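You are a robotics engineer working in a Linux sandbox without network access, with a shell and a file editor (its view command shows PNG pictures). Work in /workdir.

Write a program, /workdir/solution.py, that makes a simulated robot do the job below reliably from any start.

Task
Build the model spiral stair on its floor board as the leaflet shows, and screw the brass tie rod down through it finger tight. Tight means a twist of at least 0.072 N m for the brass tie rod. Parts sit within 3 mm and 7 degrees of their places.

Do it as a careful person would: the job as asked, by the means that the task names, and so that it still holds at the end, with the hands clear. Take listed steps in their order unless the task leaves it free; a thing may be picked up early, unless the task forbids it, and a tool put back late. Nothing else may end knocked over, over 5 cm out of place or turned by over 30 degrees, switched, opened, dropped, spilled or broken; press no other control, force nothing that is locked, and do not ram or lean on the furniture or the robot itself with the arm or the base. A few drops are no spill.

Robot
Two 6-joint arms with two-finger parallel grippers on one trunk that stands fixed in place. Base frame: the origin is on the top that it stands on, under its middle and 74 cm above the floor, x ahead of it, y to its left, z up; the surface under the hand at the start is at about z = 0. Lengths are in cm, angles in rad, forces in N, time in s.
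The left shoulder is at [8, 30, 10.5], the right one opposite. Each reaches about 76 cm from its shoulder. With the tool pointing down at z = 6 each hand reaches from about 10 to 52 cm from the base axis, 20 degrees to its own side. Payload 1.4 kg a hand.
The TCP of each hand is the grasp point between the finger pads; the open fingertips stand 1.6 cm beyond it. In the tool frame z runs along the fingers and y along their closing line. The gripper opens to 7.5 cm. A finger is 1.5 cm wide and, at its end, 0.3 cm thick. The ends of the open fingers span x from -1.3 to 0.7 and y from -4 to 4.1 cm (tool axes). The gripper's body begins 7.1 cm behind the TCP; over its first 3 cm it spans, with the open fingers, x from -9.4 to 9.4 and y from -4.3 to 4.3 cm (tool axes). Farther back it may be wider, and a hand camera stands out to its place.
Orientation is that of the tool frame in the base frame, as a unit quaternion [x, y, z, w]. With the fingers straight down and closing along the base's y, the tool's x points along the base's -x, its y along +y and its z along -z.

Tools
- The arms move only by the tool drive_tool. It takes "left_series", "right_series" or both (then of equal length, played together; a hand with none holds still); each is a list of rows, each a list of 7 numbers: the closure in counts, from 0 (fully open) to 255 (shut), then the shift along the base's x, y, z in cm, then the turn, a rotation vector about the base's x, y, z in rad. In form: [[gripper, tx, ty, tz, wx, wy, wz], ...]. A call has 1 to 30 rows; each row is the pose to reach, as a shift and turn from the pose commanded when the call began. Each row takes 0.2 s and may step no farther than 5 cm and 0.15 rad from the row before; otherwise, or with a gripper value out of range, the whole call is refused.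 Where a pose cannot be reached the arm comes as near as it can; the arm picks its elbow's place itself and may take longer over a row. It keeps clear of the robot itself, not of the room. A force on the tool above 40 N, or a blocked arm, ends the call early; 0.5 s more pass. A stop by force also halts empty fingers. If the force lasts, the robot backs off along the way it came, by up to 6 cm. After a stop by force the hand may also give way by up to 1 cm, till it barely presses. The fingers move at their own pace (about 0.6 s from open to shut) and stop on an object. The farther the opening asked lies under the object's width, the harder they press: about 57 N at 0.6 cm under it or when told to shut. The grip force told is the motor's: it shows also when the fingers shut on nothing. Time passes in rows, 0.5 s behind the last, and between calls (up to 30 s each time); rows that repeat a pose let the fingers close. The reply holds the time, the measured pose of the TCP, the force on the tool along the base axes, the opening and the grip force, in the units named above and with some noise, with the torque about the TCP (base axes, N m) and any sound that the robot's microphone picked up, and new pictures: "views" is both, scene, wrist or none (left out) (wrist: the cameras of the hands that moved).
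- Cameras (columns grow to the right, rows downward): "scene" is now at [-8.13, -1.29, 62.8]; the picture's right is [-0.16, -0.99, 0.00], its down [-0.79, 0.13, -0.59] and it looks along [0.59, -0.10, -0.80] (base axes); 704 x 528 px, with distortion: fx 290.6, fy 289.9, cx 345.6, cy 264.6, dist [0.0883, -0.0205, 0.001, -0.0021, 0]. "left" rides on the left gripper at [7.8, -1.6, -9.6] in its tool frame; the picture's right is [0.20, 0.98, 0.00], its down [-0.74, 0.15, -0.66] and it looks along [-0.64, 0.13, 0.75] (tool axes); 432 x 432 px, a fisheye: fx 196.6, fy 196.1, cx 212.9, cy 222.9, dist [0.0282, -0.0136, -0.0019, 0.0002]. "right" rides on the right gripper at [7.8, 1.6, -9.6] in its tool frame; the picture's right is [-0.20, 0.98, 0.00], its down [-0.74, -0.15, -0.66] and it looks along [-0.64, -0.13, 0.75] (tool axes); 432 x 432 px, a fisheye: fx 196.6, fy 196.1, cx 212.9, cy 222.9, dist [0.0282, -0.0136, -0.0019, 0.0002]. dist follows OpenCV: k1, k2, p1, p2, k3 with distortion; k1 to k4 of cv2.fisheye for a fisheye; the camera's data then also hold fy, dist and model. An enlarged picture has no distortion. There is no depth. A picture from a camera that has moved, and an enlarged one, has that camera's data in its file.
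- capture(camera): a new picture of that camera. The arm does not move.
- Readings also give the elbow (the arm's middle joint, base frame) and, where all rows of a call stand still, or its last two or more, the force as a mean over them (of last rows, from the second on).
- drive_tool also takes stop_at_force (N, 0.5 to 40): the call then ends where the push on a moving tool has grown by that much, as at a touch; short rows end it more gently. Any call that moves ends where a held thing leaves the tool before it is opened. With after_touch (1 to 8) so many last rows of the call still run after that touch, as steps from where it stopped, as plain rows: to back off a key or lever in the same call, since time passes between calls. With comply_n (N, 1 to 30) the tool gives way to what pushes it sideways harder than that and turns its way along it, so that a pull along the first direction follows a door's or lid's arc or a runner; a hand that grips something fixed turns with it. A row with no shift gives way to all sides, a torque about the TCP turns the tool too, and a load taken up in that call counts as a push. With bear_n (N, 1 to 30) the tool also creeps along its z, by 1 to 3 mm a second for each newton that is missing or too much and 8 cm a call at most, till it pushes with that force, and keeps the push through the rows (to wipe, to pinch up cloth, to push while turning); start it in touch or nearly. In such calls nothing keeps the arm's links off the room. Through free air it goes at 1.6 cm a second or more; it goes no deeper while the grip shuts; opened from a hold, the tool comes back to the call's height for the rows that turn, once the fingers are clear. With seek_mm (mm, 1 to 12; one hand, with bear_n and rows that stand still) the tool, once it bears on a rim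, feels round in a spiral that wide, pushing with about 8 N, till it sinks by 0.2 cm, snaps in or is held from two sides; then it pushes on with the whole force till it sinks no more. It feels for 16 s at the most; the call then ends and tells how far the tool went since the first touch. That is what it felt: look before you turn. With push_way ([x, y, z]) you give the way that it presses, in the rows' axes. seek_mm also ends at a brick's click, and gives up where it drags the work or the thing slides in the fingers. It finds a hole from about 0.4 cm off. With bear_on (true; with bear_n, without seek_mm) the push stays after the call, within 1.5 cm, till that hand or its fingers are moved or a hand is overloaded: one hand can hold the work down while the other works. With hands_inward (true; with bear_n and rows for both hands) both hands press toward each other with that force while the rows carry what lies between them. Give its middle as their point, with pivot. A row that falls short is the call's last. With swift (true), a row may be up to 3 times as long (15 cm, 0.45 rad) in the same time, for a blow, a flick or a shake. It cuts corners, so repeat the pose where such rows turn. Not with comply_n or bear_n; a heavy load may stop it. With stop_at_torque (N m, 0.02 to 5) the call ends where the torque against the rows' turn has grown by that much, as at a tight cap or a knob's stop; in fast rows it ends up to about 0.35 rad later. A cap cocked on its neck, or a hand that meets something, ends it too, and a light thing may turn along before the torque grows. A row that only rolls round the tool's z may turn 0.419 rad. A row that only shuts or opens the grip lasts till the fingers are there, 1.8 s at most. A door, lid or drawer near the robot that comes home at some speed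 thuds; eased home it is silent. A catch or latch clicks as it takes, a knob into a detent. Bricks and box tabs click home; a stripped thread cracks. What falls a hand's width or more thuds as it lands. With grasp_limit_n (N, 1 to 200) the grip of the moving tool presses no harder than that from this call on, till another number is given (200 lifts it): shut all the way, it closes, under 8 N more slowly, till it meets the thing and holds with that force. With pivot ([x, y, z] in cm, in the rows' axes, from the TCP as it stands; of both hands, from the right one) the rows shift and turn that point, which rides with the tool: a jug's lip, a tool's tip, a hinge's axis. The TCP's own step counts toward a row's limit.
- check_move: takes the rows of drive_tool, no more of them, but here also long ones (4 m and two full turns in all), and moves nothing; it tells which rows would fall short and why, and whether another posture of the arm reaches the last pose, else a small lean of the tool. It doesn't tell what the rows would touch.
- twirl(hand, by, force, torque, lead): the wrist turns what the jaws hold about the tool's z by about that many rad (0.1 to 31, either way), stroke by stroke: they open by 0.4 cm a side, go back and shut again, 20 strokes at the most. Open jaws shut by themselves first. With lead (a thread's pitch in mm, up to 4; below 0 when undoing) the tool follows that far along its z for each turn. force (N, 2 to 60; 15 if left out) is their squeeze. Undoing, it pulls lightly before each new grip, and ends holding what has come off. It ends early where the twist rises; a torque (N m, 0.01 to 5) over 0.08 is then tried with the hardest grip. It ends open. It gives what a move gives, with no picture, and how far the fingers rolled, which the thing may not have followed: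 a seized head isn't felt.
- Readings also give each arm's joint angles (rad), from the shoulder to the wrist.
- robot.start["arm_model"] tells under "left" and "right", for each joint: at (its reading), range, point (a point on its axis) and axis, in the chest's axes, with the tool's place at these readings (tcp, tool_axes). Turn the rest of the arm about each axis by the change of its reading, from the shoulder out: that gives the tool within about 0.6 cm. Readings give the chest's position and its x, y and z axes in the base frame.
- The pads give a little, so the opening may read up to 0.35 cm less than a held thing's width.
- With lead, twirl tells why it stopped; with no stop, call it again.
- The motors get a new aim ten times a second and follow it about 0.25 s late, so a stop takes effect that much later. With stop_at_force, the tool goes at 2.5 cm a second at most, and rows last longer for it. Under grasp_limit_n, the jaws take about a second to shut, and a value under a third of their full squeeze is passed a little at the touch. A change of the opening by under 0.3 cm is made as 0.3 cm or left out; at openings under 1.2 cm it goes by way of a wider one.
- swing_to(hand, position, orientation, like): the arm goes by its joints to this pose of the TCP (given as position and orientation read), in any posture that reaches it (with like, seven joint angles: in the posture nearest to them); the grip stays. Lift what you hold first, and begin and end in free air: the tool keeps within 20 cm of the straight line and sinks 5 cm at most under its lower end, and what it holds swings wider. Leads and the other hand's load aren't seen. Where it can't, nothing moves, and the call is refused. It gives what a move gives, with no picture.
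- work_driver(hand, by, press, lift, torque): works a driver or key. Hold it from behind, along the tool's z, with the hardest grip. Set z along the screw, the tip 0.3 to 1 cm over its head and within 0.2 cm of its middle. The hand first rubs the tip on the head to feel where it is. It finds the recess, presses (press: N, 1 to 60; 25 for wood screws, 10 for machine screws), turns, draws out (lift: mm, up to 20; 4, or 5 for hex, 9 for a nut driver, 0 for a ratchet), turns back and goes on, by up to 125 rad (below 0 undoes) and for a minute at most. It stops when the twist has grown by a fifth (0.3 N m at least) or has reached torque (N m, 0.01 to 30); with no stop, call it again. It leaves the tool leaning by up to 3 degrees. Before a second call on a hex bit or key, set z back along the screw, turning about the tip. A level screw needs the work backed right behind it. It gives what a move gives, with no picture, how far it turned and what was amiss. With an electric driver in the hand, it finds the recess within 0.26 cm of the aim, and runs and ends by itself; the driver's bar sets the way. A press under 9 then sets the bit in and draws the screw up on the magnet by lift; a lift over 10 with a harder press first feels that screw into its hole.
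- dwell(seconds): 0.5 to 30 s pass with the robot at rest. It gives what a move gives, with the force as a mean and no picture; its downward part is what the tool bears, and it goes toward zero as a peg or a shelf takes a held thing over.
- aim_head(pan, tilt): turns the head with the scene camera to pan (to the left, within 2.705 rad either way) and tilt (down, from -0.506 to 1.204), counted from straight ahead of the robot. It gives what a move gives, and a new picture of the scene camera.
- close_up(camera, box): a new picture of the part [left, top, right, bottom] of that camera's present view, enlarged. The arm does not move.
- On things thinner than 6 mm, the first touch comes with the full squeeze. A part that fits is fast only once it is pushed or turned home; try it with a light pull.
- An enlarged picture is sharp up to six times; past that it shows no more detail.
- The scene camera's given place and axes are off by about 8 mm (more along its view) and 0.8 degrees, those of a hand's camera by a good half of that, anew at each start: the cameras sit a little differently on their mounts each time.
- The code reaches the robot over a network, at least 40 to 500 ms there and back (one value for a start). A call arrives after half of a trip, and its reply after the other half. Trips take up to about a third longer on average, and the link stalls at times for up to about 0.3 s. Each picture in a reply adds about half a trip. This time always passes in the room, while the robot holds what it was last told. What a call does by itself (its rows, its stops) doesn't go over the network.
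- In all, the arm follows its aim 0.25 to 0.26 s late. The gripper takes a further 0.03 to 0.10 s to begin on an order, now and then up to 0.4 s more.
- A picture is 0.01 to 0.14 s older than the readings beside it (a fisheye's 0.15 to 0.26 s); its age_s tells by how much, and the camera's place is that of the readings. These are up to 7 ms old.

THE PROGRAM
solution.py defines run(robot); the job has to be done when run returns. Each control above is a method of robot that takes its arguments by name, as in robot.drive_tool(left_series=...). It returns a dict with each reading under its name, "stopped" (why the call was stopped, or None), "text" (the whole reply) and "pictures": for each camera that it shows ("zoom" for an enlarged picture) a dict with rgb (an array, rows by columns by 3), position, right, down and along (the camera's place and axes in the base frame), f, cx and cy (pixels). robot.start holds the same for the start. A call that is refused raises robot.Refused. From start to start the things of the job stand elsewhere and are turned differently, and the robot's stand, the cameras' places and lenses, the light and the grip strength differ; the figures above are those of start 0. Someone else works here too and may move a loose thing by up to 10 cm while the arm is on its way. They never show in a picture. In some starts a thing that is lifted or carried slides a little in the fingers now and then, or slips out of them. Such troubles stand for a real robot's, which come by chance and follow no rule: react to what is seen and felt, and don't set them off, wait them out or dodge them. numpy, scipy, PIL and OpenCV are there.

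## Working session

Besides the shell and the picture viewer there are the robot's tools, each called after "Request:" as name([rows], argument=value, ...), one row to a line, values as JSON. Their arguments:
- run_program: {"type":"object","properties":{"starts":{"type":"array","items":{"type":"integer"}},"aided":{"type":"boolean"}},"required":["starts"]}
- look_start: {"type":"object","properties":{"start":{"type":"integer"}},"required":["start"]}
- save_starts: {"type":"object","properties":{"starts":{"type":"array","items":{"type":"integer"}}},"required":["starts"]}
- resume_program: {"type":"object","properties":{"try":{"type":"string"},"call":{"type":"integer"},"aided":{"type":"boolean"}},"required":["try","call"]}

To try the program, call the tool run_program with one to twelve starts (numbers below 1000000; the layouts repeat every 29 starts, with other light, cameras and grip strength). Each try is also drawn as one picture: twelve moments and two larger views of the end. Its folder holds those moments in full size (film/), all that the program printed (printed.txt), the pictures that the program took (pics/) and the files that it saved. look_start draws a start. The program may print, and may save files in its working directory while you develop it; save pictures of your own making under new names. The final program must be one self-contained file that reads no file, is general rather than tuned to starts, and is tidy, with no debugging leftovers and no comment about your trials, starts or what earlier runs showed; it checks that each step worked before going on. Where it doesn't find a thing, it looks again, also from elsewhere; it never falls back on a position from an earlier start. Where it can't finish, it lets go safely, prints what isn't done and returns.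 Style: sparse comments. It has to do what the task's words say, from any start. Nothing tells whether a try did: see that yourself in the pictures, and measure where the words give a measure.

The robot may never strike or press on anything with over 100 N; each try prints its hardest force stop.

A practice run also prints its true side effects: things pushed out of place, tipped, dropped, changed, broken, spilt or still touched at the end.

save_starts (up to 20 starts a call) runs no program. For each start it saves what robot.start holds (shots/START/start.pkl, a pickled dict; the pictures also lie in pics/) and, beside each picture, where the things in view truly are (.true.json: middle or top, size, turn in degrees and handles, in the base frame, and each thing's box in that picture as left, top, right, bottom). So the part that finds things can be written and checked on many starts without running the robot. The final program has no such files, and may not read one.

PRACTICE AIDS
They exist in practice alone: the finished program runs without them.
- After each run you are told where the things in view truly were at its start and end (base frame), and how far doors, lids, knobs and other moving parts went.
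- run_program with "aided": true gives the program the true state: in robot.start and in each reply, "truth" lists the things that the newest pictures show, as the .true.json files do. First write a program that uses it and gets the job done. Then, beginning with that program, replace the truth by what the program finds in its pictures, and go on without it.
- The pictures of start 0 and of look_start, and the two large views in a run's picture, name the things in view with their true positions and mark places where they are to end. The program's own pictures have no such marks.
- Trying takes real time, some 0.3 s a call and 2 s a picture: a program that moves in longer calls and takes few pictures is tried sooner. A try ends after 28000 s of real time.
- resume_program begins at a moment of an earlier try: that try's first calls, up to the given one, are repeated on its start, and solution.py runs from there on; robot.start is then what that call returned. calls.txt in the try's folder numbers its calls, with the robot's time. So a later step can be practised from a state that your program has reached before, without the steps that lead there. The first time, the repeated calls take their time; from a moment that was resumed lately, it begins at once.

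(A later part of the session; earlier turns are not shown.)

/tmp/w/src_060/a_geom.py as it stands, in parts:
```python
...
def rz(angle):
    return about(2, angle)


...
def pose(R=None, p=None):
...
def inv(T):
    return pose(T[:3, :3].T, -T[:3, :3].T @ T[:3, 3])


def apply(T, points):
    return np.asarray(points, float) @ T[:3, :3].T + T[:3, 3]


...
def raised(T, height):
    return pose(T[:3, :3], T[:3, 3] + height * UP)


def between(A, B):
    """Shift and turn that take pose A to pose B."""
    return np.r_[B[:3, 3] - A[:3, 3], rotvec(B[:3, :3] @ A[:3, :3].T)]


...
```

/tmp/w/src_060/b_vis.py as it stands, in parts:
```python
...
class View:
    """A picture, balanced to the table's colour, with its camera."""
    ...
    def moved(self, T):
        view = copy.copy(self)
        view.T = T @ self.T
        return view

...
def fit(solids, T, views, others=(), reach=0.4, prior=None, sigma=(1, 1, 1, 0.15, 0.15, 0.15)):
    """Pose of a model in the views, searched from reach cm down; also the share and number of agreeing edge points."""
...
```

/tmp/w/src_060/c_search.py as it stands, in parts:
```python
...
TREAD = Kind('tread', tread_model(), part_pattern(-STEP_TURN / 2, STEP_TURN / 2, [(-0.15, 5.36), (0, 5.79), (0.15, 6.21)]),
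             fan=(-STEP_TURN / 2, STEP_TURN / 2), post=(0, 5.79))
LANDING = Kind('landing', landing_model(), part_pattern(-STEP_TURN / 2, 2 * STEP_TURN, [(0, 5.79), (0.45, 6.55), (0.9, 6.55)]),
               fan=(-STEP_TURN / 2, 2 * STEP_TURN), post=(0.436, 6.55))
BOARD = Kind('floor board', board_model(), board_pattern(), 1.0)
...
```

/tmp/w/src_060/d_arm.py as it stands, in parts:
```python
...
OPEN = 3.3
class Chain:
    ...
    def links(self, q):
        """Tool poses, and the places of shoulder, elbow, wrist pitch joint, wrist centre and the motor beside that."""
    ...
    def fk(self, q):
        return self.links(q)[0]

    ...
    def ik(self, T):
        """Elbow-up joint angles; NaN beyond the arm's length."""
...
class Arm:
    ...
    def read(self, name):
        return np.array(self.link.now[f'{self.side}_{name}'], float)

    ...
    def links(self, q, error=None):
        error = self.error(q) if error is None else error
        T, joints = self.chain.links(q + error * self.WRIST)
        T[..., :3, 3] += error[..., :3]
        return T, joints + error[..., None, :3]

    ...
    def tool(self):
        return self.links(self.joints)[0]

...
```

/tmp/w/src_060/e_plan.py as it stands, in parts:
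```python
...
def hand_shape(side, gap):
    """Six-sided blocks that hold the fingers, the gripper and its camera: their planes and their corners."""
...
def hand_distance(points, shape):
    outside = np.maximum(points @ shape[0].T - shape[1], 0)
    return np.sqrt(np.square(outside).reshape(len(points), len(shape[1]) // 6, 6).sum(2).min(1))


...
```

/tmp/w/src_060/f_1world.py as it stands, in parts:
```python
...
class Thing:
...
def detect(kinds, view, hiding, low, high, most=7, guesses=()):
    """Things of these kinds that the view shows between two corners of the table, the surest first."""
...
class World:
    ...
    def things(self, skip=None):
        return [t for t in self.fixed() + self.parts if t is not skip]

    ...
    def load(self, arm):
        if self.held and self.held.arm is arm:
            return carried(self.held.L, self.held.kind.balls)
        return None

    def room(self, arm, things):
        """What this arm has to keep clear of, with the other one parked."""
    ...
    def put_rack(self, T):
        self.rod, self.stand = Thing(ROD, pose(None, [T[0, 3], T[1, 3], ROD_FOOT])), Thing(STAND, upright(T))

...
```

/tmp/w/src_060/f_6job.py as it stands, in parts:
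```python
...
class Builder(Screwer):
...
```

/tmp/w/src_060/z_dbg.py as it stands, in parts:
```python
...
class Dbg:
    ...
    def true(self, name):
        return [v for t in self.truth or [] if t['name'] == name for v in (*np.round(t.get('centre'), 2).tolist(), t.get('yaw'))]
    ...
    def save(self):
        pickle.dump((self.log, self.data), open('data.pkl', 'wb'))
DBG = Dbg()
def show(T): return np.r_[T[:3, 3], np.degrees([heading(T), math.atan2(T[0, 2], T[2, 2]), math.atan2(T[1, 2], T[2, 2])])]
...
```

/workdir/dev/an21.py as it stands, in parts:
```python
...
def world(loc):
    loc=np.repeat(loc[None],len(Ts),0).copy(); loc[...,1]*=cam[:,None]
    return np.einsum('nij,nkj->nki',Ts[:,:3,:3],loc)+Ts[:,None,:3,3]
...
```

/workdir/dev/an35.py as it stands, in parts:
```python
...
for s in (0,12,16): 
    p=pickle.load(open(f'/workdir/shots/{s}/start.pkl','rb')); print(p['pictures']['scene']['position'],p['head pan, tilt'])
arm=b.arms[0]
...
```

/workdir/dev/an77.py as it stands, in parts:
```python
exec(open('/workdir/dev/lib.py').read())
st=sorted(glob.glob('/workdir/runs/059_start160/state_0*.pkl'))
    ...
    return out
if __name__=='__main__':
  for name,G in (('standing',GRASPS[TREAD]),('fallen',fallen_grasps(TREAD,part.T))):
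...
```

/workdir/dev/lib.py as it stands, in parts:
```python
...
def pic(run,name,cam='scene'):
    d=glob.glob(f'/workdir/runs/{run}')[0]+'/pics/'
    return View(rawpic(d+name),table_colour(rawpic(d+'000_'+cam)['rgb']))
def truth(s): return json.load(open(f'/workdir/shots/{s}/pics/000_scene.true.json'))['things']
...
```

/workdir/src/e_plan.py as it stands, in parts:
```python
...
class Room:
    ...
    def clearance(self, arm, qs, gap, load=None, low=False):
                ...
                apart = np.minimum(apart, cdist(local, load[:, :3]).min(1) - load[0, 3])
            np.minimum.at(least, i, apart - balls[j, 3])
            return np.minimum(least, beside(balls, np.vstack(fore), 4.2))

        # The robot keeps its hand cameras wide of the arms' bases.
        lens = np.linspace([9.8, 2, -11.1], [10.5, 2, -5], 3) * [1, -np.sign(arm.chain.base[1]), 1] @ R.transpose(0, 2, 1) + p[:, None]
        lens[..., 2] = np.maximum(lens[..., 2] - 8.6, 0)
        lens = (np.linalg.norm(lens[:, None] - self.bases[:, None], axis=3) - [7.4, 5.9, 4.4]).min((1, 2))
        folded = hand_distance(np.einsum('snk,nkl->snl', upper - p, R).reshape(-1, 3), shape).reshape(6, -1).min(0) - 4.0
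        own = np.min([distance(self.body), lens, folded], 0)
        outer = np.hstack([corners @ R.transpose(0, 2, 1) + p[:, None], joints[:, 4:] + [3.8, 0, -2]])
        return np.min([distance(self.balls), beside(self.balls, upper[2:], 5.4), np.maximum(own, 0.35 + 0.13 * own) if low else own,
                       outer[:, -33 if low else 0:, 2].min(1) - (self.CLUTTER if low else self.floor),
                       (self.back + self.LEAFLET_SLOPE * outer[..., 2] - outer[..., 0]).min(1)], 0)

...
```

```bash
cd /workdir; sed -n '170,215p' runs/061_start192/calls.txt | tr '\n' ';'; echo; echo; sed -n '245,290p' runs/061_start192/calls.txt | tr '\n' ';'; echo; echo; sed -n '885,938p' runs/061_start192/calls.txt | tr '\n' ';'; echo; ls runs/061_start192/pics | grep png | tr '\n' ' '
```

```text
170 295.4 s close_up;171 298.4 s drive_tool;172 300.1 s drive_tool;173 301.8 s drive_tool;174 303.5 s drive_tool;175 305.3 s drive_tool;176 307.0 s drive_tool;177 309.7 s drive_tool;178 312.8 s check_move;179 315.1 s drive_tool;180 315.5 s capture;181 316.3 s check_move;182 318.8 s drive_tool;183 319.2 s capture;184 319.8 s close_up;185 322.4 s drive_tool;186 323.5 s swing_to;187 326.0 s drive_tool;188 326.4 s check_move;189 330.8 s drive_tool;190 331.2 s capture;191 332.0 s close_up;192 333.0 s close_up;193 333.7 s close_up;194 334.5 s close_up;195 335.3 s close_up;196 336.0 s close_up;197 336.7 s close_up;198 337.5 s close_up;199 338.1 s close_up;200 338.7 s close_up;201 339.5 s close_up;202 340.1 s close_up;203 340.7 s close_up;204 345.5 s check_move;205 348.5 s check_move;206 355.4 s drive_tool;207 356.5 s drive_tool;208 356.9 s capture;209 357.8 s check_move;210 360.3 s drive_tool;211 360.7 s capture;212 361.3 s close_up;213 364.1 s drive_tool;214 365.8 s drive_tool;215 367.5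 s drive_tool;

245 427.4 s close_up;246 430.2 s drive_tool;247 431.9 s drive_tool;248 433.6 s drive_tool;249 435.4 s drive_tool;250 437.1 s drive_tool;251 438.8 s drive_tool;252 441.5 s drive_tool;253 444.6 s check_move;254 446.7 s drive_tool;255 447.1 s capture;256 447.8 s check_move;257 450.3 s drive_tool;258 450.7 s capture;259 451.3 s close_up;260 453.8 s drive_tool;261 455.0 s swing_to;262 457.5 s drive_tool;263 457.9 s check_move;264 462.2 s drive_tool;265 462.6 s capture;266 463.4 s close_up;267 464.3 s close_up;268 465.0 s close_up;269 465.7 s close_up;270 466.6 s close_up;271 467.3 s close_up;272 468.0 s close_up;273 468.7 s close_up;274 469.3 s close_up;275 469.9 s close_up;276 470.5 s close_up;277 471.1 s close_up;278 471.7 s close_up;279 474.1 s check_move;280 478.6 s drive_tool;281 479.0 s capture;282 479.8 s capture;283 482.5 s check_move;284 487.4 s drive_tool;285 487.8 s capture;286 488.6 s capture;287 491.9 s check_move;288 494.9 s check_move;289 497.9 s check_move;290 500.8 s check_move;

885 1607.8 s drive_tool;886 1608.2 s capture;887 1609.0 s close_up;888 1611.4 s drive_tool;889 1613.1 s drive_tool;890 1614.5 s drive_tool;891 1615.8 s drive_tool;892 1617.5 s drive_tool;893 1617.9 s capture;894 1618.7 s close_up;895 1621.1 s drive_tool;896 1622.4 s drive_tool;897 1626.3 s drive_tool;898 1627.4 s swing_to;899 1628.7 s drive_tool;900 1631.4 s drive_tool;901 1631.8 s capture;902 1632.6 s close_up;903 1635.0 s drive_tool;904 1636.8 s drive_tool;905 1638.0 s drive_tool;906 1647.2 s drive_tool;907 1648.5 s drive_tool;908 1653.0 s drive_tool;909 1653.4 s capture;910 1654.2 s close_up;911 1656.6 s drive_tool;912 1657.9 s drive_tool;913 1666.2 s drive_tool;914 1667.5 s drive_tool;915 1672.0 s drive_tool;916 1672.4 s capture;917 1673.2 s close_up;918 1675.6 s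 drive_tool;919 1677.0 s drive_tool;920 1682.9 s drive_tool;921 1684.0 s swing_to;922 1685.3 s drive_tool;923 1689.0 s drive_tool;924 1689.4 s capture;925 1690.3 s close_up;926 1692.7 s drive_tool;927 1694.0 s drive_tool;928 1695.4 s drive_tool;929 1696.6 s swing_to;930 1697.9 s drive_tool;931 1701.0 s drive_tool;932 1701.4 s check_move;933 1706.8 s drive_tool;934 1707.2 s capture;935 1708.0 s close_up;936 1709.6 s close_up;937 1710.3 s close_up;938 1711.1 s close_up;
000_left.png 000_right.png 000_scene.png 001_left.png 006_left.png 007_zoom.png 010_right.png 015_right.png 016_zoom.png 019_scene.png 020_scene.png 021_zoom.png 022_zoom.png 023_zoom.png 024_zoom.png 025_zoom.png 026_zoom.png 027_zoom.png 029_zoom.png 030_zoom.png 034_left.png 037_left.png 043_left.png 049_left.png 053_left.png 054_zoom.png 066_left.png 067_zoom.png 071_left.png 072_zoom.png 082_left.png 083_zoom.png 087_left.png 088_zoom.png 090_left.png 091_zoom.png 098_left.png 1000_zoom.png 1001_zoom.png 1002_zoom.png 1003_zoom.png 102_left.png 103_zoom.png 115_left.png 119_left.png 120_zoom.png 130_left.png 132_zoom.png 135_left.png 136_zoom.png 142_left.png 143_zoom.png 148_left.png 149_zoom.png 151_left.png 152_zoom.png 154_left.png 155_zoom.png 160_left.png 163_left.png 164_zoom.png 171_left.png 172_zoom.png 175_left.png 176_zoom.png 185_left.png 186_zoom.png 190_left.png 191_zoom.png 193_left.png 194_zoom.png 199_left.png 202_left.png 203_zoom.png 214_left.png 218_left.png 219_zoom.png 225_scene.png 226_zoom.png 227_zoom.png 228_zoom.png 229_zoom.png 230_zoom.png 231_zoom.png 232_zoom.png 233_zoom.png 234_zoom.png 235_zoom.png 236_zoom.png 237_zoom.png 238_zoom.png 244_left.png 247_left.png 248_zoom.png 259_left.png 262_left.png 263_zoom.png 276_left.png 280_left.png 283_left.png 284_zoom.png 295_left.png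 298_left.png 299_zoom.png 306_scene.png 307_zoom.png 308_zoom.png 309_zoom.png 310_zoom.png 311_zoom.png 312_zoom.png 313_zoom.png 314_zoom.png 315_zoom.png 316_zoom.png 317_zoom.png 318_zoom.png 319_zoom.png 322_left.png 323_left.png 327_left.png 328_left.png 335_left.png 340_left.png 343_left.png 344_zoom.png 353_left.png 354_zoom.png 358_left.png 359_zoom.png 363_left.png 364_zoom.png 366_left.png 367_zoom.png 369_left.png 370_zoom.png 374_left.png 377_left.png 378_zoom.png 389_left.png 392_left.png 393_zoom.png 403_left.png 404_zoom.png 408_left.png 409_zoom.png 417_left.png 418_zoom.png 422_left.png 423_zoom.png 425_left.png 426_zoom.png 429_left.png 430_zoom.png 432_left.png 433_zoom.png 437_left.png 440_left.png 441_zoom.png 452_left.png 455_left.png 456_zoom.png 463_left.png 464_zoom.png 468_left.png 469_zoom.png 473_left.png 474_zoom.png 477_left.png 478_zoom.png 480_left.png 481_zoom.png 483_left.png 484_zoom.png 489_left.png 492_left.png 493_zoom.png 503_left.png 504_zoom.png 507_left.png 508_zoom.png 511_left.png 512_zoom.png 518_left.png 519_zoom.png 521_left.png 522_zoom.png 525_left.png 526_zoom.png 530_left.png 533_left.png 534_zoom.png 543_left.png 544_zoom.png 547_left.png 548_zoom.png 555_left.png 556_zoom.png 560_left.png 561_zoom.png 564_left.png 565_zoom.png 567_left.png 568_zoom.png 570_left.png 571_zoom.png 575_left.png 578_left.png 579_zoom.png 587_left.png 588_zoom.png 592_left.png 593_zoom.png 597_left.png 598_zoom.png 601_left.png 602_zoom.png 604_left.png 605_zoom.png 609_left.png 612_left.png 613_zoom.png 624_left.png 627_left.png 628_zoom.png 637_left.png 638_zoom.png 642_left.png 643_zoom.png 648_left.png 649_zoom.png 652_left.png 653_zoom.png 656_left.png 657_zoom.png 659_left.png 660_zoom.png 664_left.png 665_zoom.png 666_left.png 673_zoom.png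 674_left.png 675_zoom.png 676_zoom.png 680_zoom.png 681_left.png 682_zoom.png 683_zoom.png 684_left.png 685_zoom.png 686_zoom.png 687_zoom.png 688_left.png 689_zoom.png 690_zoom.png 695_zoom.png 696_left.png 697_zoom.png 698_zoom.png 703_zoom.png 704_left.png 705_zoom.png 706_zoom.png 709_zoom.png 710_left.png 711_zoom.png 712_zoom.png 715_zoom.png 716_zoom.png 718_zoom.png 719_zoom.png 721_zoom.png 722_zoom.png 726_zoom.png 727_zoom.png 730_zoom.png 731_zoom.png 733_zoom.png 734_zoom.png 737_zoom.png 738_zoom.png 748_left.png 749_zoom.png 751_left.png 752_zoom.png 754_left.png 755_zoom.png 757_left.png 758_zoom.png 760_left.png 761_zoom.png 764_left.png 765_zoom.png 767_left.png 768_zoom.png 777_left.png 778_zoom.png 786_left.png 787_zoom.png 820_left.png 821_zoom.png 830_left.png 831_zoom.png 852_left.png 853_zoom.png 860_left.png 861_zoom.png 869_left.png 870_zoom.png 877_left.png 878_zoom.png 884_left.png 885_zoom.png 891_left.png 892_zoom.png 898_left.png 899_zoom.png 906_left.png 907_zoom.png 913_left.png 914_zoom.png 922_left.png 923_zoom.png 929_left.png 930_zoom.png 936_left.png 937_zoom.png 943_left.png 944_zoom.png 950_left.png 951_zoom.png 957_left.png 958_zoom.png 965_left.png 966_zoom.png 973_left.png 974_zoom.png 980_left.png 981_zoom.png 989_left.png 990_zoom.png 999_scene.png 
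```

```bash
cd /workdir; python3 - <<'E'
from PIL import Image
import json
d='runs/061_start192/pics/'
names=['214_left','218_left','225_scene','295_left','298_left','306_scene']
ims=[Image.open(d+n+'.png').convert('RGB') for n in names]
W=Image.new('RGB',(432*2+704,528*2))
for r in range(2):
    x=0
    for im in ims[3*r:3*r+3]:
        W.paste(im,(x,528*r)); x+=im.width
W.save('/tmp/w/v192.png')
for n in names:
    j=json.load(open(d+n+'.json')); print(n,{k:j[k] for k in j if k in('position','along','right')} or list(j))
E
```

```text
214_left {'position': [11.65, 37.24, 18.29], 'right': [-0.7418, -0.6676, -0.0637], 'along': [-0.5035, 0.6171, -0.6049]}
218_left {'position': [11.25, 35.67, 14.99], 'right': [-0.7557, -0.6548, 0.0121], 'along': [-0.5286, 0.5988, -0.6015]}
225_scene {'position': [-8.48, 0.01, 62.28], 'right': [0.0005, -1.0, 0.0], 'along': [0.5388, 0.0003, -0.8424]}
295_left {'position': [10.83, 38.23, 19.32], 'right': [-0.747, -0.6637, -0.0395], 'along': [-0.448, 0.5464, -0.7077]}
298_left {'position': [11.03, 37.4, 16.39], 'right': [-0.7457, -0.6656, -0.031], 'along': [-0.4502, 0.5376, -0.713]}
306_scene {'position': [-8.48, 0.01, 62.28], 'right': [0.0005, -1.0, 0.0], 'along': [0.5388, 0.0003, -0.8424]}
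```

View /tmp/w/v192.png

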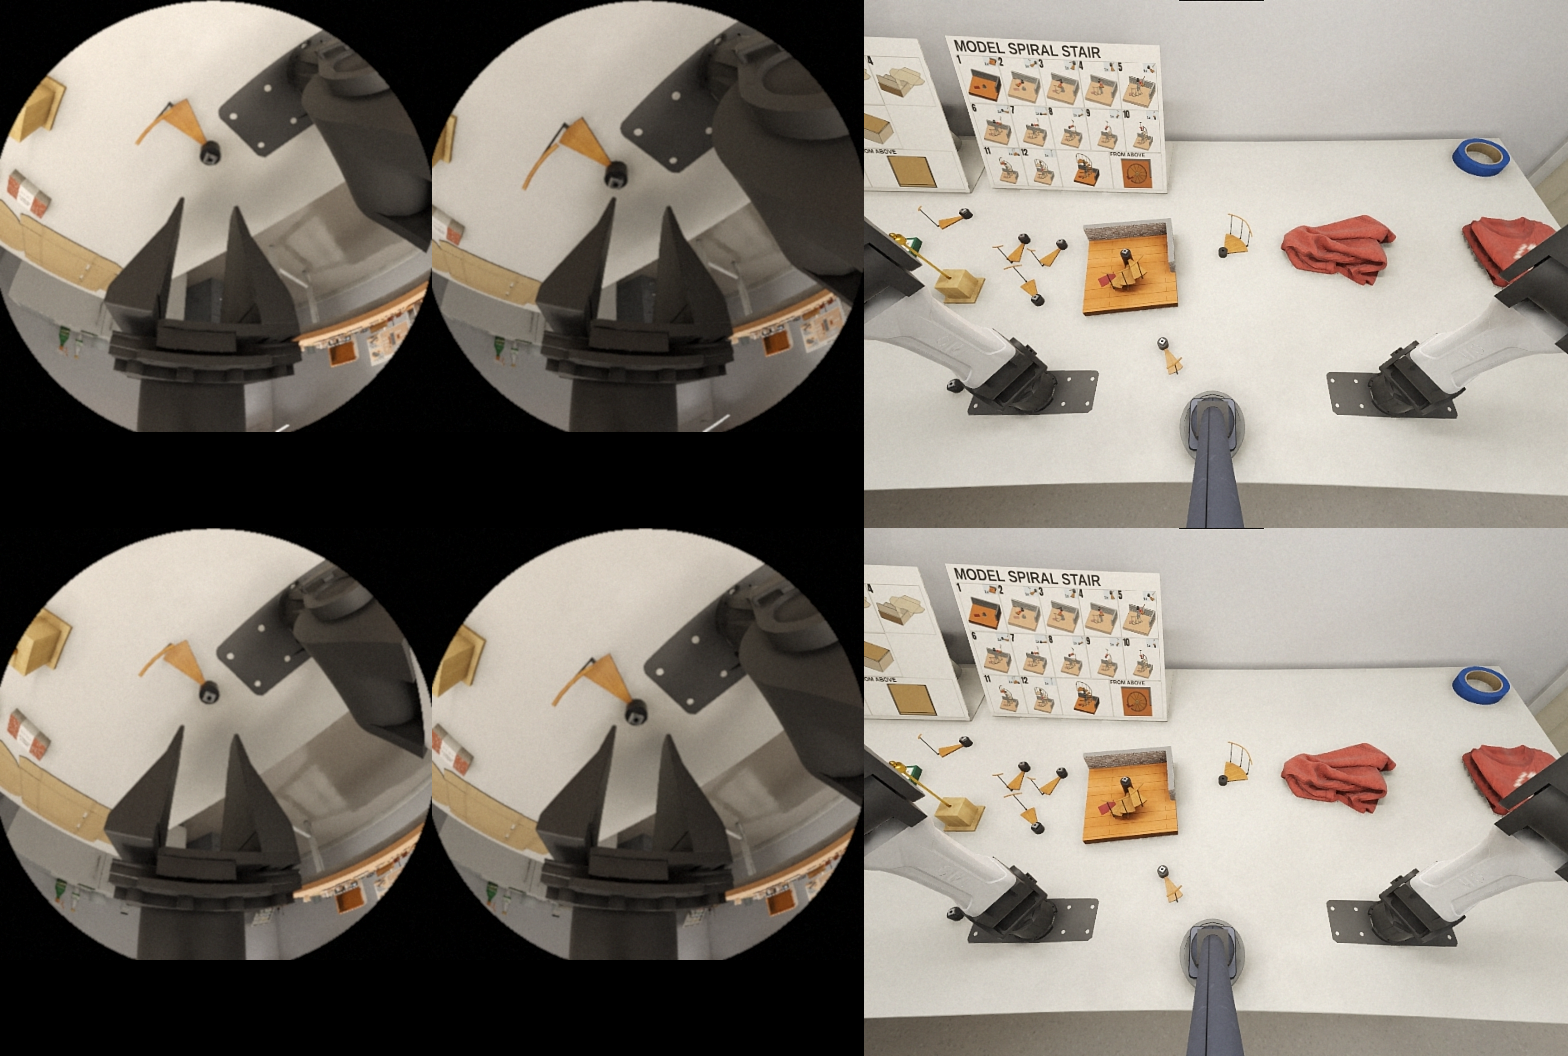

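```bash
cd /workdir; ls dev | tr '\n' ' '; echo; grep -l "truth(" dev/*.py | tr '\n' ' '; echo; ls shots | tr '\n' ' '; echo; python3 - <<'E'
import json
t=json.load(open('/workdir/shots/18/pics/000_scene.true.json'))
for x in t['things']: print(x)
E
cat src/c_models.py
```

```text
F1.pkl P1.pkl P2.pkl an1.py an10.py an11.py an12.py an13.py an14.py an15.py an16.py an17.py an18.py an19.py an2.py an20.py an21.py an22.py an23.py an24.py an25.py an26.py an27.py an28.py an29.py an3.py an30.py an31.py an32.py an33.py an34.py an35.py an36.py an37.py an38.py an39.py an4.py an40.py an41.py an42.py an5.py an50.py an51.py an52.py an53.py an54.py an55.py an56.py an57.py an6.py an60.py an61.py an62.py an63.py an64.py an65.py an66.py an67.py an68.py an69.py an7.py an70.py an71.py an72.py an73.py an74.py an75.py an76.py an77.py an8.py an9.py ba.py base0.py base1.py cal2.py calib.py col_rod.py dbg.py ed.py exp1.py exp2.py exp3.py final.py head.py kin.py lib.py mod0.py mod1.py mont.py stalls.py t.py undef.py vis.py 
dev/an11.py dev/an17.py dev/lib.py 
0 1 10 102 105 11 117 12 125 13 14 15 154 16 160 161 165 166 17 18 19 2 20 21 22 23 24 25 26 27 28 3 4 5 6 7 8 9 
{'name': 'stair floor board', 'centre': [29.8, 16.9, 3.2], 'size': [18.0, 18.0, 6.3], 'yaw': -83.0, 'tilt': 0, 'foot_top_z': [0.0, 6.3], 'box': [317, 196, 411, 288]}
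{'name': 'stair tread', 'centre': [9.6, 42.3, 3.3], 'size': [7.2, 3.2, 6.7], 'yaw': -10.0, 'tilt': 0, 'foot_top_z': [0.0, 6.7], 'box': [215, 244, 240, 284]}
{'name': 'stair tread', 'centre': [27.3, -1.5, 3.3], 'size': [7.2, 3.2, 6.7], 'yaw': 150.0, 'tilt': 0, 'foot_top_z': [0.0, 6.7], 'box': [418, 272, 446, 294]}
{'name': 'stair tread', 'centre': [43.6, 58.0, 3.3], 'size': [7.2, 3.2, 6.7], 'yaw': 122.0, 'tilt': 0, 'foot_top_z': [0.0, 6.7]}
{'name': 'stair tread', 'centre': [11.8, 7.9, 3.3], 'size': [7.2, 3.2, 6.7], 'yaw': -151.0, 'tilt': 0, 'foot_top_z': [0.0, 6.7], 'box': [363, 306, 380, 340]}
{'name': 'stair tread', 'centre': [35.5, 41.7, 3.3], 'size': [7.2, 3.2, 6.7], 'yaw': 169.0, 'tilt': 0, 'foot_top_z': [0.0, 6.7], 'box': [286, 187, 300, 208]}
{'name': 'stair tread', 'centre': [14.1, 21.3, 3.3], 'size': [7.2, 3.2, 6.7], 'yaw': 70.0, 'tilt': 0, 'foot_top_z': [0.0, 6.7], 'box': [301, 267, 331, 303]}
{'name': 'stair tread', 'centre': [34.4, 34.2, 3.3], 'size': [7.2, 3.2, 6.7], 'yaw': 150.0, 'tilt': 0, 'foot_top_z': [0.0, 6.7], 'box': [296, 200, 324, 219]}
{'name': 'stair tread', 'centre': [46.4, 18.1, 3.3], 'size': [7.2, 3.2, 6.7], 'yaw': 71.0, 'tilt': 0, 'foot_top_z': [0.0, 6.7], 'box': [373, 178, 395, 208]}
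{'name': 'stair tread', 'centre': [25.0, 35.9, 3.3], 'size': [7.2, 3.2, 6.7], 'yaw': 40.0, 'tilt': 0, 'foot_top_z': [0.0, 6.7], 'box': [283, 210, 294, 246]}
{'name': 'stair landing', 'centre': [37.5, -3.9, 3.4], 'size': [7.2, 6.9, 6.8], 'yaw': -68.0, 'tilt': 0, 'foot_top_z': [0.0, 6.8], 'box': [439, 227, 478, 266]}
{'name': 'brass tie rod', 'centre': [25.4, 49.1, 9.6], 'size': [1.6, 1.6, 18.0], 'yaw': 90.0, 'tilt': 1, 'foot_top_z': [0.6, 18.6], 'box': [217, 158, 242, 204]}
{'name': 'red doll t-shirt', 'centre': [35.8, -27.8, 2.0], 'corners': [[27.0, -32.5, 0.2], [38.3, -38.8, 2.2], [39.8, -16.9, 1.1], [34.1, -15.8, 2.1]], 'top_z': 5.5, 'own_corners': [[31.4, -25.7, 0.1], [34.6, -26.1, 0.2], [29.6, -24.8, 0.3], [38.9, -33.2, 0.1]], 'lies_open': 0.28, 'neck': [36.6, -20.9, 0.2], 'box': [499, 262, 630, 345]}
{'name': 'leaflet', 'centre': [62.7, 32.1, 13.3], 'size': [42.0, 19.3, 26.5], 'yaw': -91.0, 'tilt': 0, 'foot_top_z': [0.0, 26.5], 'box': [298, 18, 466, 193]}
{'name': 'folded red doll t-shirt', 'centre': [35.3, -62.7, 1.0], 'size': [16.3, 17.8, 2.0], 'yaw': -91.0, 'tilt': 0, 'foot_top_z': [-0.2, 2.2]}
{'name': 'folded red doll t-shirt', 'centre': [34.5, -63.0, 3.0], 'size': [16.3, 17.8, 2.0], 'yaw': -89.0, 'tilt': 0, 'foot_top_z': [2.0, 4.0]}
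# ---------------------------------------------------------------- the parts and the gripper

STEP_TURN, RISE, SPIGOT = math.radians(30), 1.49, 0.6
FIRST_TURN, FLOOR_Z, PEDESTAL_Z = math.radians(150), 2.0, 3.19
TREADS, HUB = 9, 1.507
HUB_MIDDLE = HUB / 2 * UP
TOP = PEDESTAL_Z + (TREADS + 1) * RISE
ROD_SHAFT, ROD_FOOT, ROD_REST, STAND_Z = 15.8, 0.6, 2.75, 5.4
ROD_LYING = pose(about(1, 1.53), [-9, 0, 0.15])


def capped(top, side):
    return lambda n: top if n[2] > 0.3 else side


def bore(z):
    return Solid(turned([(0.222, z - 0.01), (0.222, z + 0.003)], 20), BORE)


def spigot(z, turn):
    profile = [(0.503, z), (0.503, z + SPIGOT - 0.125), (0.396, z + SPIGOT)]
    return [Solid(turned(profile, 4, turn + np.pi / 4), capped(STEEL, SHINY)), bore(z + SPIGOT)]


def hub(z0, z1, paint=BLACK):
    return Solid(turned([(0.993, z0), (0.993, z1 - 0.055), (0.946, z1)]), paint)


def plate(a0, a1):
    arc = np.linspace(a0, a1, 2 + int((a1 - a0) / 0.1))
    return [Solid([polar(r, a, z) for z in heights for r, angles in ((5.61, arc), (0.62, (a0, a1))) for a in angles], paint)
            for heights, paint in (((0.12, 0.34), capped(WOOD, EDGE)), ((0, 0.12), BLACK))]


def railing(posts, angles, heights):
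    line = [polar(6.0, a, z) for a, z in zip(angles, heights)]
    solids = [Solid(tube(a, b, 0.139, 20), WOOD) for a, b in zip(line, line[1:])]
    for a in posts:
        solids.append(Solid(tube(polar(6.0, a, 0.3), polar(6.0, a, np.interp(a, angles, heights)), 0.094, 20), BLACK))
        solids.append(Solid(block([5.5, 6.12], [-0.13, 0.13], [0, 0.3]) @ rz(a).T, BLACK, outline=False))
    return solids


def tread_model():
    angles = np.linspace(-0.236, 0.236, 5)
    return ([hub(0, HUB)] + spigot(HUB, STEP_TURN) + plate(-STEP_TURN / 2, STEP_TURN / 2)
            + railing([0], angles, 5.785 + RISE * angles / STEP_TURN))


def landing_model():
    angles = np.r_[np.linspace(-0.236, 0.264, 5), np.linspace(0.39, 1.01, 6)]
    return ([hub(0, HUB, capped(SLATE, BLACK)), bore(HUB)] + plate(-STEP_TURN / 2, 2 * STEP_TURN)
            + railing([0, 0.436, 0.873], angles, np.minimum(5.785 + RISE * angles / STEP_TURN, 6.55)))


def board_model():
    mat = block([3.4, 6.77], [-1.08, 1.08], [FLOOR_Z, FLOOR_Z + 0.05]) @ rz(math.radians(115.4)).T
    return [Solid(block([-9, 9], [-8.98, 8.93], [0, FLOOR_Z]), capped(FLOOR, PLINTH)),
            Solid(block([7.97, 9], [-9, 8.97], [FLOOR_Z, 6.27]), WALL),
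            Solid(block([-2.03, 7.97], [-9, -7.95], [FLOOR_Z, 6.27]), WALL),
            Solid(mat, RED),
            Solid(turned([(1.285, FLOOR_Z), (1.285, FLOOR_Z + 0.22), (0.95, FLOOR_Z + 0.25)]), BLACK),
            hub(FLOOR_Z, PEDESTAL_Z + 0.015)] + spigot(PEDESTAL_Z + 0.015, FIRST_TURN)


@functools.lru_cache(None)
def gripper_model(gap):
    tip = [[0.4, -0.038, 1.6], [0.4, 0.259, 1.6], [-0.894, -0.072, 1.312], [-0.894, 0.078, 1.312]]
    middle = [[0.409, 0.093, -0.951], [0.409, 0.746, -0.951], [-2.955, 0.075, -0.951], [-2.955, 0.375, -0.951]]
    root = [[0.45, 0.29, -4.8], [0.444, 2.405, -4.8], [-6.46, 0.326, -4.8], [-6.46, 2.2, -4.8]]
    carrier = block([-8.5, 0.7], [0.1, 2.5], [-7, -4.6])
    solids = [Solid((np.array(points) + [0, gap / 2, 0]) * [1, side, 1], HAND, outline)
              for side in (-1, 1) for points, outline in ((tip + middle, True), (middle + root, True), (carrier, False))]
    return solids + [Solid(block([-9.4, 0.9], [-4.5, 4.5], [-10, -6.3]), HAND, outline=False)]


def rod_model():
    shaft = [(0.19, 0.25 - ROD_SHAFT), (0.19, 0)]
    knob = [(0.74, 0), (0.8, 0.07), (0.8, 1.12), (0.28, 1.29)]
    finial = [(0.28, 1.29), (0.44, 1.58), (0.44, 1.86), (0.07, 2.2)]
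    point = Solid(turned([(0.07, 0), (0.18, 0.25)], 24), BLACK, outline=False)
    return [Solid(turned(profile, 24) + ROD_SHAFT * UP, BRASS) for profile in (shaft, knob, finial)] + [point]


def stand_model():
    return [Solid(block([-2, 2], [-2, 2], [0.5, STAND_Z]), BLOCK), Solid(block([-2.9, 2.9], [-2.9, 2.9], [0, 0.5]), BLOCK)]


def seat(level):
    """Where the part of this level belongs, in the board's frame."""
    return pose(rz(FIRST_TURN + level * STEP_TURN), [0, 0, PEDESTAL_Z + level * RISE])


def dots(solids, cell):
    """Balls, as rows of place and radius, that cover the solids' surfaces."""
    points = []
    for s in solids:
        corners = s.points[ConvexHull(s.points).simplices]
        n = int(2 * s.radius / cell * 2) + 2
        mix = np.array([[i, j, n - i - j] for i in range(n + 1) for j in range(n + 1 - i)]) / n
        points.append((mix @ corners).reshape(-1, 3))
    points = np.vstack(points)
    points = points[points[:, 2] > 0.01]
    _, group = np.unique(np.floor(points / cell + 0.5), axis=0, return_inverse=True)
    count = np.bincount(group.ravel())
    return np.c_[np.stack([np.bincount(group.ravel(), c) / count for c in points.T], 1), np.full(len(count), 0.35 * cell)]


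def carried(T, balls):
    return np.c_[apply(T, balls[:, :3]), balls[:, 3]]


def placed(solids, T):
    """The solids moved by T, to be joined to others as one model."""
    copies = [copy.copy(s) for s in solids]
    for s in copies:
        s.points, s.centre, s.normals = apply(T, s.points), apply(T, s.centre), s.normals @ T[:3, :3].T
        s.offsets = s.offsets + s.normals @ T[:3, 3]
    return copies
```

```bash
cd /workdir; grep -h -E "STOPPED|leant on" runs/0[3-6]*/log.txt | grep -v torque | cut -c1-170 | sed 's/^\[[^]]*\]//' | sort | uniq -c | sort -rn | head -30; echo; grep -c -E "STOPPED.*(force|block)|leant on" runs/0[3-6]*/log.txt | grep -v ":0"; nproc
```

```text
      6  STOPPED stopped in row 4 (right hand): the held thing left the tool; the commanded pose is now the measured one
      4  STOPPED stopped in row 6 (right hand): the held thing left the tool; the commanded pose is now the measured one
      4  STOPPED stopped in row 6 (left hand): the held thing left the tool; the commanded pose is now the measured one
      4  STOPPED stopped in row 5 (right hand): the held thing left the tool; the commanded pose is now the measured one
      3  STOPPED stopped in row 8 (left hand): the arm was blocked (hand on something outside); the commanded pose is now the measured one
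      3  STOPPED stopped in row 12 (right hand): the held thing left the tool; the commanded pose is now the measured one
      3  STOPPED stopped in row 10 (right hand): the held thing left the tool; the commanded pose is now the measured one
      2  STOPPED stopped in row 9 (left hand): the held thing left the tool; the commanded pose is now the measured one
      1  STOPPED stopped in row 8 (right hand): the held thing left the tool; the commanded pose is now the measured one
      1  STOPPED stopped in row 8 (left hand): the held thing left the tool; the commanded pose is now the measured one
      1  STOPPED stopped in row 7 (right hand): the held thing left the tool; the commanded pose is now the measured one
      1  STOPPED stopped in row 7 (left hand): the held thing left the tool; the commanded pose is now the measured one
      1  STOPPED stopped in row 5 (left hand): the held thing left the tool; the commanded pose is now the measured one
      1  STOPPED stopped in row 4 (left hand): the held thing left the tool; the commanded pose is now the measured one
      1  STOPPED stopped in row 2 (right hand): the held thing left the tool; the commanded pose is now the measured one
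      1  STOPPED stopped in row 17 (right hand): the held thing left the tool; the commanded pose is now the measured one
      1  STOPPED stopped in row 16 (right hand): the held thing left the tool; the commanded pose is now the measured one
      1  STOPPED stopped in row 13 (right hand): the held thing left the tool; the commanded pose is now the measured one

runs/032_start16/log.txt:3
2
```

```bash
cd /workdir; cat > dev/an78.py <<'E'
exec(open('/workdir/dev/lib.py').read())
DBG.level=0
def world_of(s):
    class R:
        class Refused(Exception): pass
        start=pickle.load(open(f'/workdir/shots/{s}/start.pkl','rb'))
    b=Builder(R); w=b.world
    for a in b.arms:
        a.camera=View(R.start['pictures'][a.side],b.link.white[a.side]).moved(inv(a.chain.fk(a.joints)))
    for t in truth(s):
        if 'centre' not in t or 'yaw' not in t: continue
        T=pose(rz(np.radians(t['yaw'])),[*t['centre'][:2],0])
        if t['name']=='stair floor board': w.board=Thing(BOARD,T)
        if t['name']=='stair tread': w.parts.append(Thing(TREAD,T@pose(None,[-2.57,0,0])))
        if t['name']=='stair landing': w.parts.append(Thing(LANDING,T@pose(None,[-2.57,-1.85,0])))
        if t['name']=='brass tie rod': w.put_rack(T)
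    w.back=50
    return b
def components(room,arm,qs,gap=OPEN):
    T,joints=arm.links(np.atleast_2d(qs)); R,p=T[:,:3,:3],T[:,:3,3]
    shape=hand_shape(arm.side,gap); along=np.linspace(0,1,6)[:,None,None]
    upper=joints[:,0]+along*(joints[:,1]-joints[:,0])
    body=np.array([(hand_distance(apply(inv(t),room.body[:,:3]),shape)-room.body[:,3]).min() for t in T])
    lens=np.linspace([9.8,2,-11.1],[10.5,2,-5],3)*[1,-np.sign(arm.chain.base[1]),1]@R.transpose(0,2,1)+p[:,None]
    lens[...,2]=np.maximum(lens[...,2]-8.6,0)
    lens=(np.linalg.norm(lens[:,None]-room.bases[:,None],axis=3)-[7.4,5.9,4.4]).min((1,2))
    folded=hand_distance(np.einsum('snk,nkl->snl',upper-p,R).reshape(-1,3),shape).reshape(6,-1).min(0)-4.0
    return np.c_[body,lens,folded]
if __name__=='__main__':
    b=world_of(18); arm=b.arms[0]; room=b.world.room(arm,b.world.things())
    print(arm.chain.base,arm.chain.shoulder,arm.chain.upper,arm.chain.fore)
    import itertools
    for run,names in (('061_start192',('218_left','298_left','392_left','377_left','440_left','455_left')),):
        for n in names:
            v=pic(run,n,'left'); tool=v.T@inv(arm.camera.T)
            for dz in (0,-1.2,-2.3):
                q=arm.chain.ik(raised(tool,dz)); print(n,dz,tool[:3,3],q,components(room,arm,q))
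E
python3 dev/an78.py
```

```text
[ 5.98 30.01  0.  ] [ 2.   -0.   10.51] [-0.  -0.  26.4] [-6.01 -0.   24.5 ]
218_left 0 [ 4.56 42.97  7.15] [-1.65 -0.56  2.42  1.12  1.7   0.42] [[0.86 2.71 1.55]]
218_left -1.2 [ 4.56 42.97  7.15] [-1.65 -0.56  2.47  1.07  1.7   0.42] [[0.46 2.17 1.  ]]
218_left -2.3 [ 4.56 42.97  7.15] [-1.65 -0.55  2.51  1.02  1.7   0.42] [[0.3  1.73 0.71]]
298_left 0 [ 5.36 43.9   7.17] [-1.72 -0.42  2.36  1.14  1.58  0.37] [[2.52 4.47 2.61]]
298_left -1.2 [ 5.36 43.9   7.17] [-1.72 -0.41  2.4   1.08  1.58  0.37] [[1.96 3.82 2.41]]
298_left -2.3 [ 5.36 43.9   7.17] [-1.72 -0.4   2.44  1.03  1.58  0.37] [[1.59 3.33 1.94]]
392_left 0 [22.91 34.36  4.57] [-0.16 -0.61  2.57  0.8   1.83  0.66] [[4.56 4.53 4.23]]
392_left -1.2 [22.91 34.36  4.57] [-0.16 -0.6   2.62  0.75  1.83  0.66] [[4.41 4.42 4.09]]
392_left -2.3 [22.91 34.36  4.57] [-0.16 -0.58  2.66  0.7   1.83  0.66] [[4.26 4.41 3.99]]
377_left 0 [22.71 34.19  4.19] [-0.13 -0.55  2.55  0.86  1.89  0.91] [[5.34 7.35 4.66]]
377_left -1.2 [22.71 34.19  4.19] [-0.13 -0.54  2.6   0.8   1.89  0.91] [[5.17 7.26 4.42]]
377_left -2.3 [22.71 34.19  4.19] [-0.13 -0.52  2.63  0.75  1.89  0.91] [[5.14 7.25 4.34]]
440_left 0 [13.47  7.57  4.84] [ 1.14 -0.32  2.41  0.7   1.22 -0.86] [[4.82 7.59 7.71]]
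440_left -1.2 [13.47  7.57  4.84] [ 1.14 -0.3   2.45  0.64  1.22 -0.86] [[4.83 7.53 7.77]]
440_left -2.3 [13.47  7.57  4.84] [ 1.14 -0.28  2.49  0.59  1.22 -0.86] [[4.84 7.53 7.91]]
455_left 0 [13.4   7.49  5.11] [ 1.16 -0.36  2.44  0.64  1.29 -0.61] [[4.76 4.96 4.92]]
455_left -1.2 [13.4   7.49  5.11] [ 1.16 -0.34  2.48  0.58  1.29 -0.61] [[4.74 4.88 4.97]]
455_left -2.3 [13.4   7.49  5.11] [ 1.16 -0.33  2.51  0.53  1.29 -0.61] [[4.79 4.87 5.15]]
```

```bash
cd /workdir; grep -h -B3 -A3 "arm was blocked" runs/032_start16/log.txt | cut -c1-200 | head -40; grep -c "fell short" runs/05*/log.txt runs/04*/log.txt | grep -v ":0"; grep -h "check [0-9]" runs/05*/log.txt | sed 's/^\[[^]]*\] check [0-9]* //' | sed 's/[0-9.]\+/N/g' | sort | uniq -c | sort -rn | head
```

```text
[168 202s]    detect landing 0.588 [  25.98   53.16   -0.08 -108.3    -0.27   -0.88] 0.34 84
[168 202s]    detect landing 0.454 [ 23.5   62.52  -0.02 -97.23  -0.36  -0.03] 0.265 76
[168 202s] glance innovation [-0.74 -1.7  -0.34 -0.38 -0.07  0.02] 2 2
[170 206s] STOPPED stopped in row 8 (left hand): the arm was blocked (hand on something outside); the commanded pose is now the measured one
[171 206s] SETBACK stopped in row 8 (left hand): the arm was blocked (hand on something outside); the commanded pose is now the measured one send:809 < follow:842 < line:864 < pick:1652 < step:1852 < 
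[171 206s] STATE 0171
[172 208s] route left 1 [[22.0, 55.0, 26.0]]
[176 211s]    detect floor board 0.84 [30.88 34.06 -0.01  5.14 -0.52 -0.28] 0.853 1189
--
[214 259s]    detect landing 0.562 [  26.55   53.21   -0.03 -103.62   -0.45   -0.62] 0.237 67
[214 259s]    detect landing 0.433 [  25.52   62.26    0.02 -126.06   -0.53   -0.14] 0.198 54
[214 259s] glance innovation [ 0.89  0.58 -0.46 -0.07 -0.13 -0.43] 2 2
[216 262s] STOPPED stopped in row 8 (left hand): the arm was blocked (hand on something outside); the commanded pose is now the measured one
[217 263s] SETBACK stopped in row 8 (left hand): the arm was blocked (hand on something outside); the commanded pose is now the measured one send:809 < follow:842 < line:864 < pick:1652 < step:1852 < 
[217 263s] STATE 0217
[218 266s] route left 1 [[22.0, 55.0, 26.0]]
[222 268s]    detect floor board 0.835 [30.88 34.07 -0.    5.13 -0.54 -0.28] 0.851 1189
--
[258 315s]    detect landing 0.653 [ 19.59  53.97   0.02 -74.1   -0.01  -0.17] 0.476 129
[258 315s]    detect landing 0.575 [  26.73   53.4    -0.2  -111.94   -1.24   -1.34] 0.43 113
[258 315s] glance innovation [-0.9  -0.76  0.19 -0.18 -0.02  0.22] 2 2
[260 319s] STOPPED stopped in row 8 (left hand): the arm was blocked (hand on something outside); the commanded pose is now the measured one
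[261 319s] SETBACK stopped in row 8 (left hand): the arm was blocked (hand on something outside); the commanded pose is now the measured one send:809 < follow:842 < line:864 < pick:1652 < step:1852 < 
[261 319s] STATE 0261
[262 322s] route left 1 [[22.0, 55.0, 25.0]]
[266 324s]    detect floor board 0.837 [30.88 34.06  0.    5.13 -0.54 -0.28] 0.86 1202
runs/041_start102/log.txt:1
     20 left hand would fall short: row N, N, N, N, N, N, N, N, N, N, N, N, N (row N: the arm would meet the robot's body; short by N cm and N rad; no
      3 left hand would fall short: row N, N, N, N, N, N, N, N, N, N, N, N, N (row N: the arm would meet the robot's body; short by N cm and N rad; no clea
      3 left hand would fall short: row N, N (row N: the arm would meet the robot's body; short by N cm and N rad; another posture of the arm reaches the last po
      2 left hand would fall short: row N, N, N, N, N, N, N, N, N, N, N, N, N, N (row N: the arm would meet the robot's body; short by N cm and N rad; 
      2 left hand would fall short: row N, N, N, N, N, N, N, N, N, N (row N: the arm would meet the robot's body; short by N cm and N rad; no clear postu
      2 left hand would fall short: row N (row N: the arm would meet the robot's body; short by N cm and N rad; another posture of the arm reaches the last pose
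      1 right hand would fall short: row N, N, N, N, N, N, N, N, N, N, N, N, N (row N: the arm would meet the robot's body; short by N cm and N rad; no clear p
      1 right hand would fall short: row N, N, N, N, N, N, N, N, N, N, N, N (row N: the arm would meet the robot's body; short by N cm and N rad; no clear post
      1 right hand would fall short: row N, N, N, N, N, N, N, N, N, N, N, N (row N: the arm would meet the robot's body; short by N cm and N rad; no clear 
      1 right hand would fall short: row N, N, N, N, N, N, N, N, N, N, N, N (row N: the arm would meet the robot's body; short by N cm and N rad; no cl
```

```bash
cd /workdir; cat > dev/an79.py <<'E'
exec(open('/workdir/dev/an78.py').read().split("if __name__")[0])
b=world_of(18); w=b.world; arm=b.arms[0]; room=w.room(arm,w.things())
part=w.parts[0]; print(show(part.T))
run='061_start192'
v=pic(run,'000_left','left'); 
st=pickle.load(open('/workdir/shots/18/start.pkl','rb'))
for n,z in (('218_left','219_zoom'),('298_left','299_zoom')):
    v=pic(run,n,'left')
    f=detect([TREAD],v,[],part.T[:2,3]-6,part.T[:2,3]+6)[0]
    vz=pic(run,z,'left')
    T,share,_=fit(TREAD.solids,f.T,[v,vz],[],0.5); T,share,_=fit(TREAD.solids,T,[v,vz],[],0.2)
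    cam=part.T@inv(T)@v.T
    tool=cam@inv(arm.camera.T)
    print(n,share,'read cam',v.T[:3,3],'true cam',cam[:3,3],between(v.T,cam)*U,'tool',tool[:3,3])
    for dz in (0,-1.2,-2.3):
        q=arm.chain.ik(raised(tool,dz)); print(n,dz,tool[:3,3],q,components(room,arm,q))
E
python3 dev/an79.py; cat dev/final.py; grep -n "start192\|192" runs/*.txt 2>/dev/null | head
```

```text
[  7.07  42.75   0.   -10.     0.     0.  ]
218_left 0.95 read cam [11.25 35.67 14.99] true cam [12.47 34.45 14.47] [ 12.16 -12.18  -5.18  -4.22  -0.17   1.6 ] tool [ 5.61 40.96  6.11]
218_left 0 [ 5.61 40.96  6.11] [-1.58 -0.57  2.47  1.16  1.71  0.51] [[-0.01  3.01  1.74]]
218_left -1.2 [ 5.61 40.96  6.11] [-1.58 -0.56  2.51  1.11  1.71  0.51] [[-0.57  2.55  1.23]]
218_left -2.3 [ 5.61 40.96  6.11] [-1.58 -0.55  2.55  1.06  1.71  0.51] [[-0.74  2.1   0.97]]
298_left 0.9443150539911074 read cam [11.03 37.4  16.39] true cam [12.61 36.26 16.04] [ 15.83 -11.39  -3.49  -4.93  -0.68   1.77] tool [ 6.87 41.77  6.24]
298_left 0 [ 6.87 41.77  6.24] [-1.66 -0.42  2.41  1.17  1.58  0.47] [[0.17 4.9  3.18]]
298_left -1.2 [ 6.87 41.77  6.24] [-1.66 -0.41  2.45  1.12  1.58  0.47] [[-0.59  4.31  2.9 ]]
298_left -2.3 [ 6.87 41.77  6.24] [-1.66 -0.4   2.49  1.07  1.58  0.47] [[-0.84  3.84  2.49]]
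import re, subprocess
names = 'a_geom b_vis c_models c_search d_arm e_plan f_1world f_2moves f_3stack f_4rod f_5screw f_6job'.split()
text = '\n\n'.join(open(f'/workdir/src/{n}.py').read().strip('\n') + '\n' for n in names)
lines = [l for l in text.split('\n') if not l.rstrip().endswith('#D')]
out = '\n'.join(lines)
assert 'DBG' not in out and 'save_state' not in out
open('/workdir/solution.py', 'w').write(out)
subprocess.run(['python3', '-m', 'py_compile', '/workdir/solution.py'], check=True)
print(len(lines), 'lines, longest', max(map(len, lines)))
```

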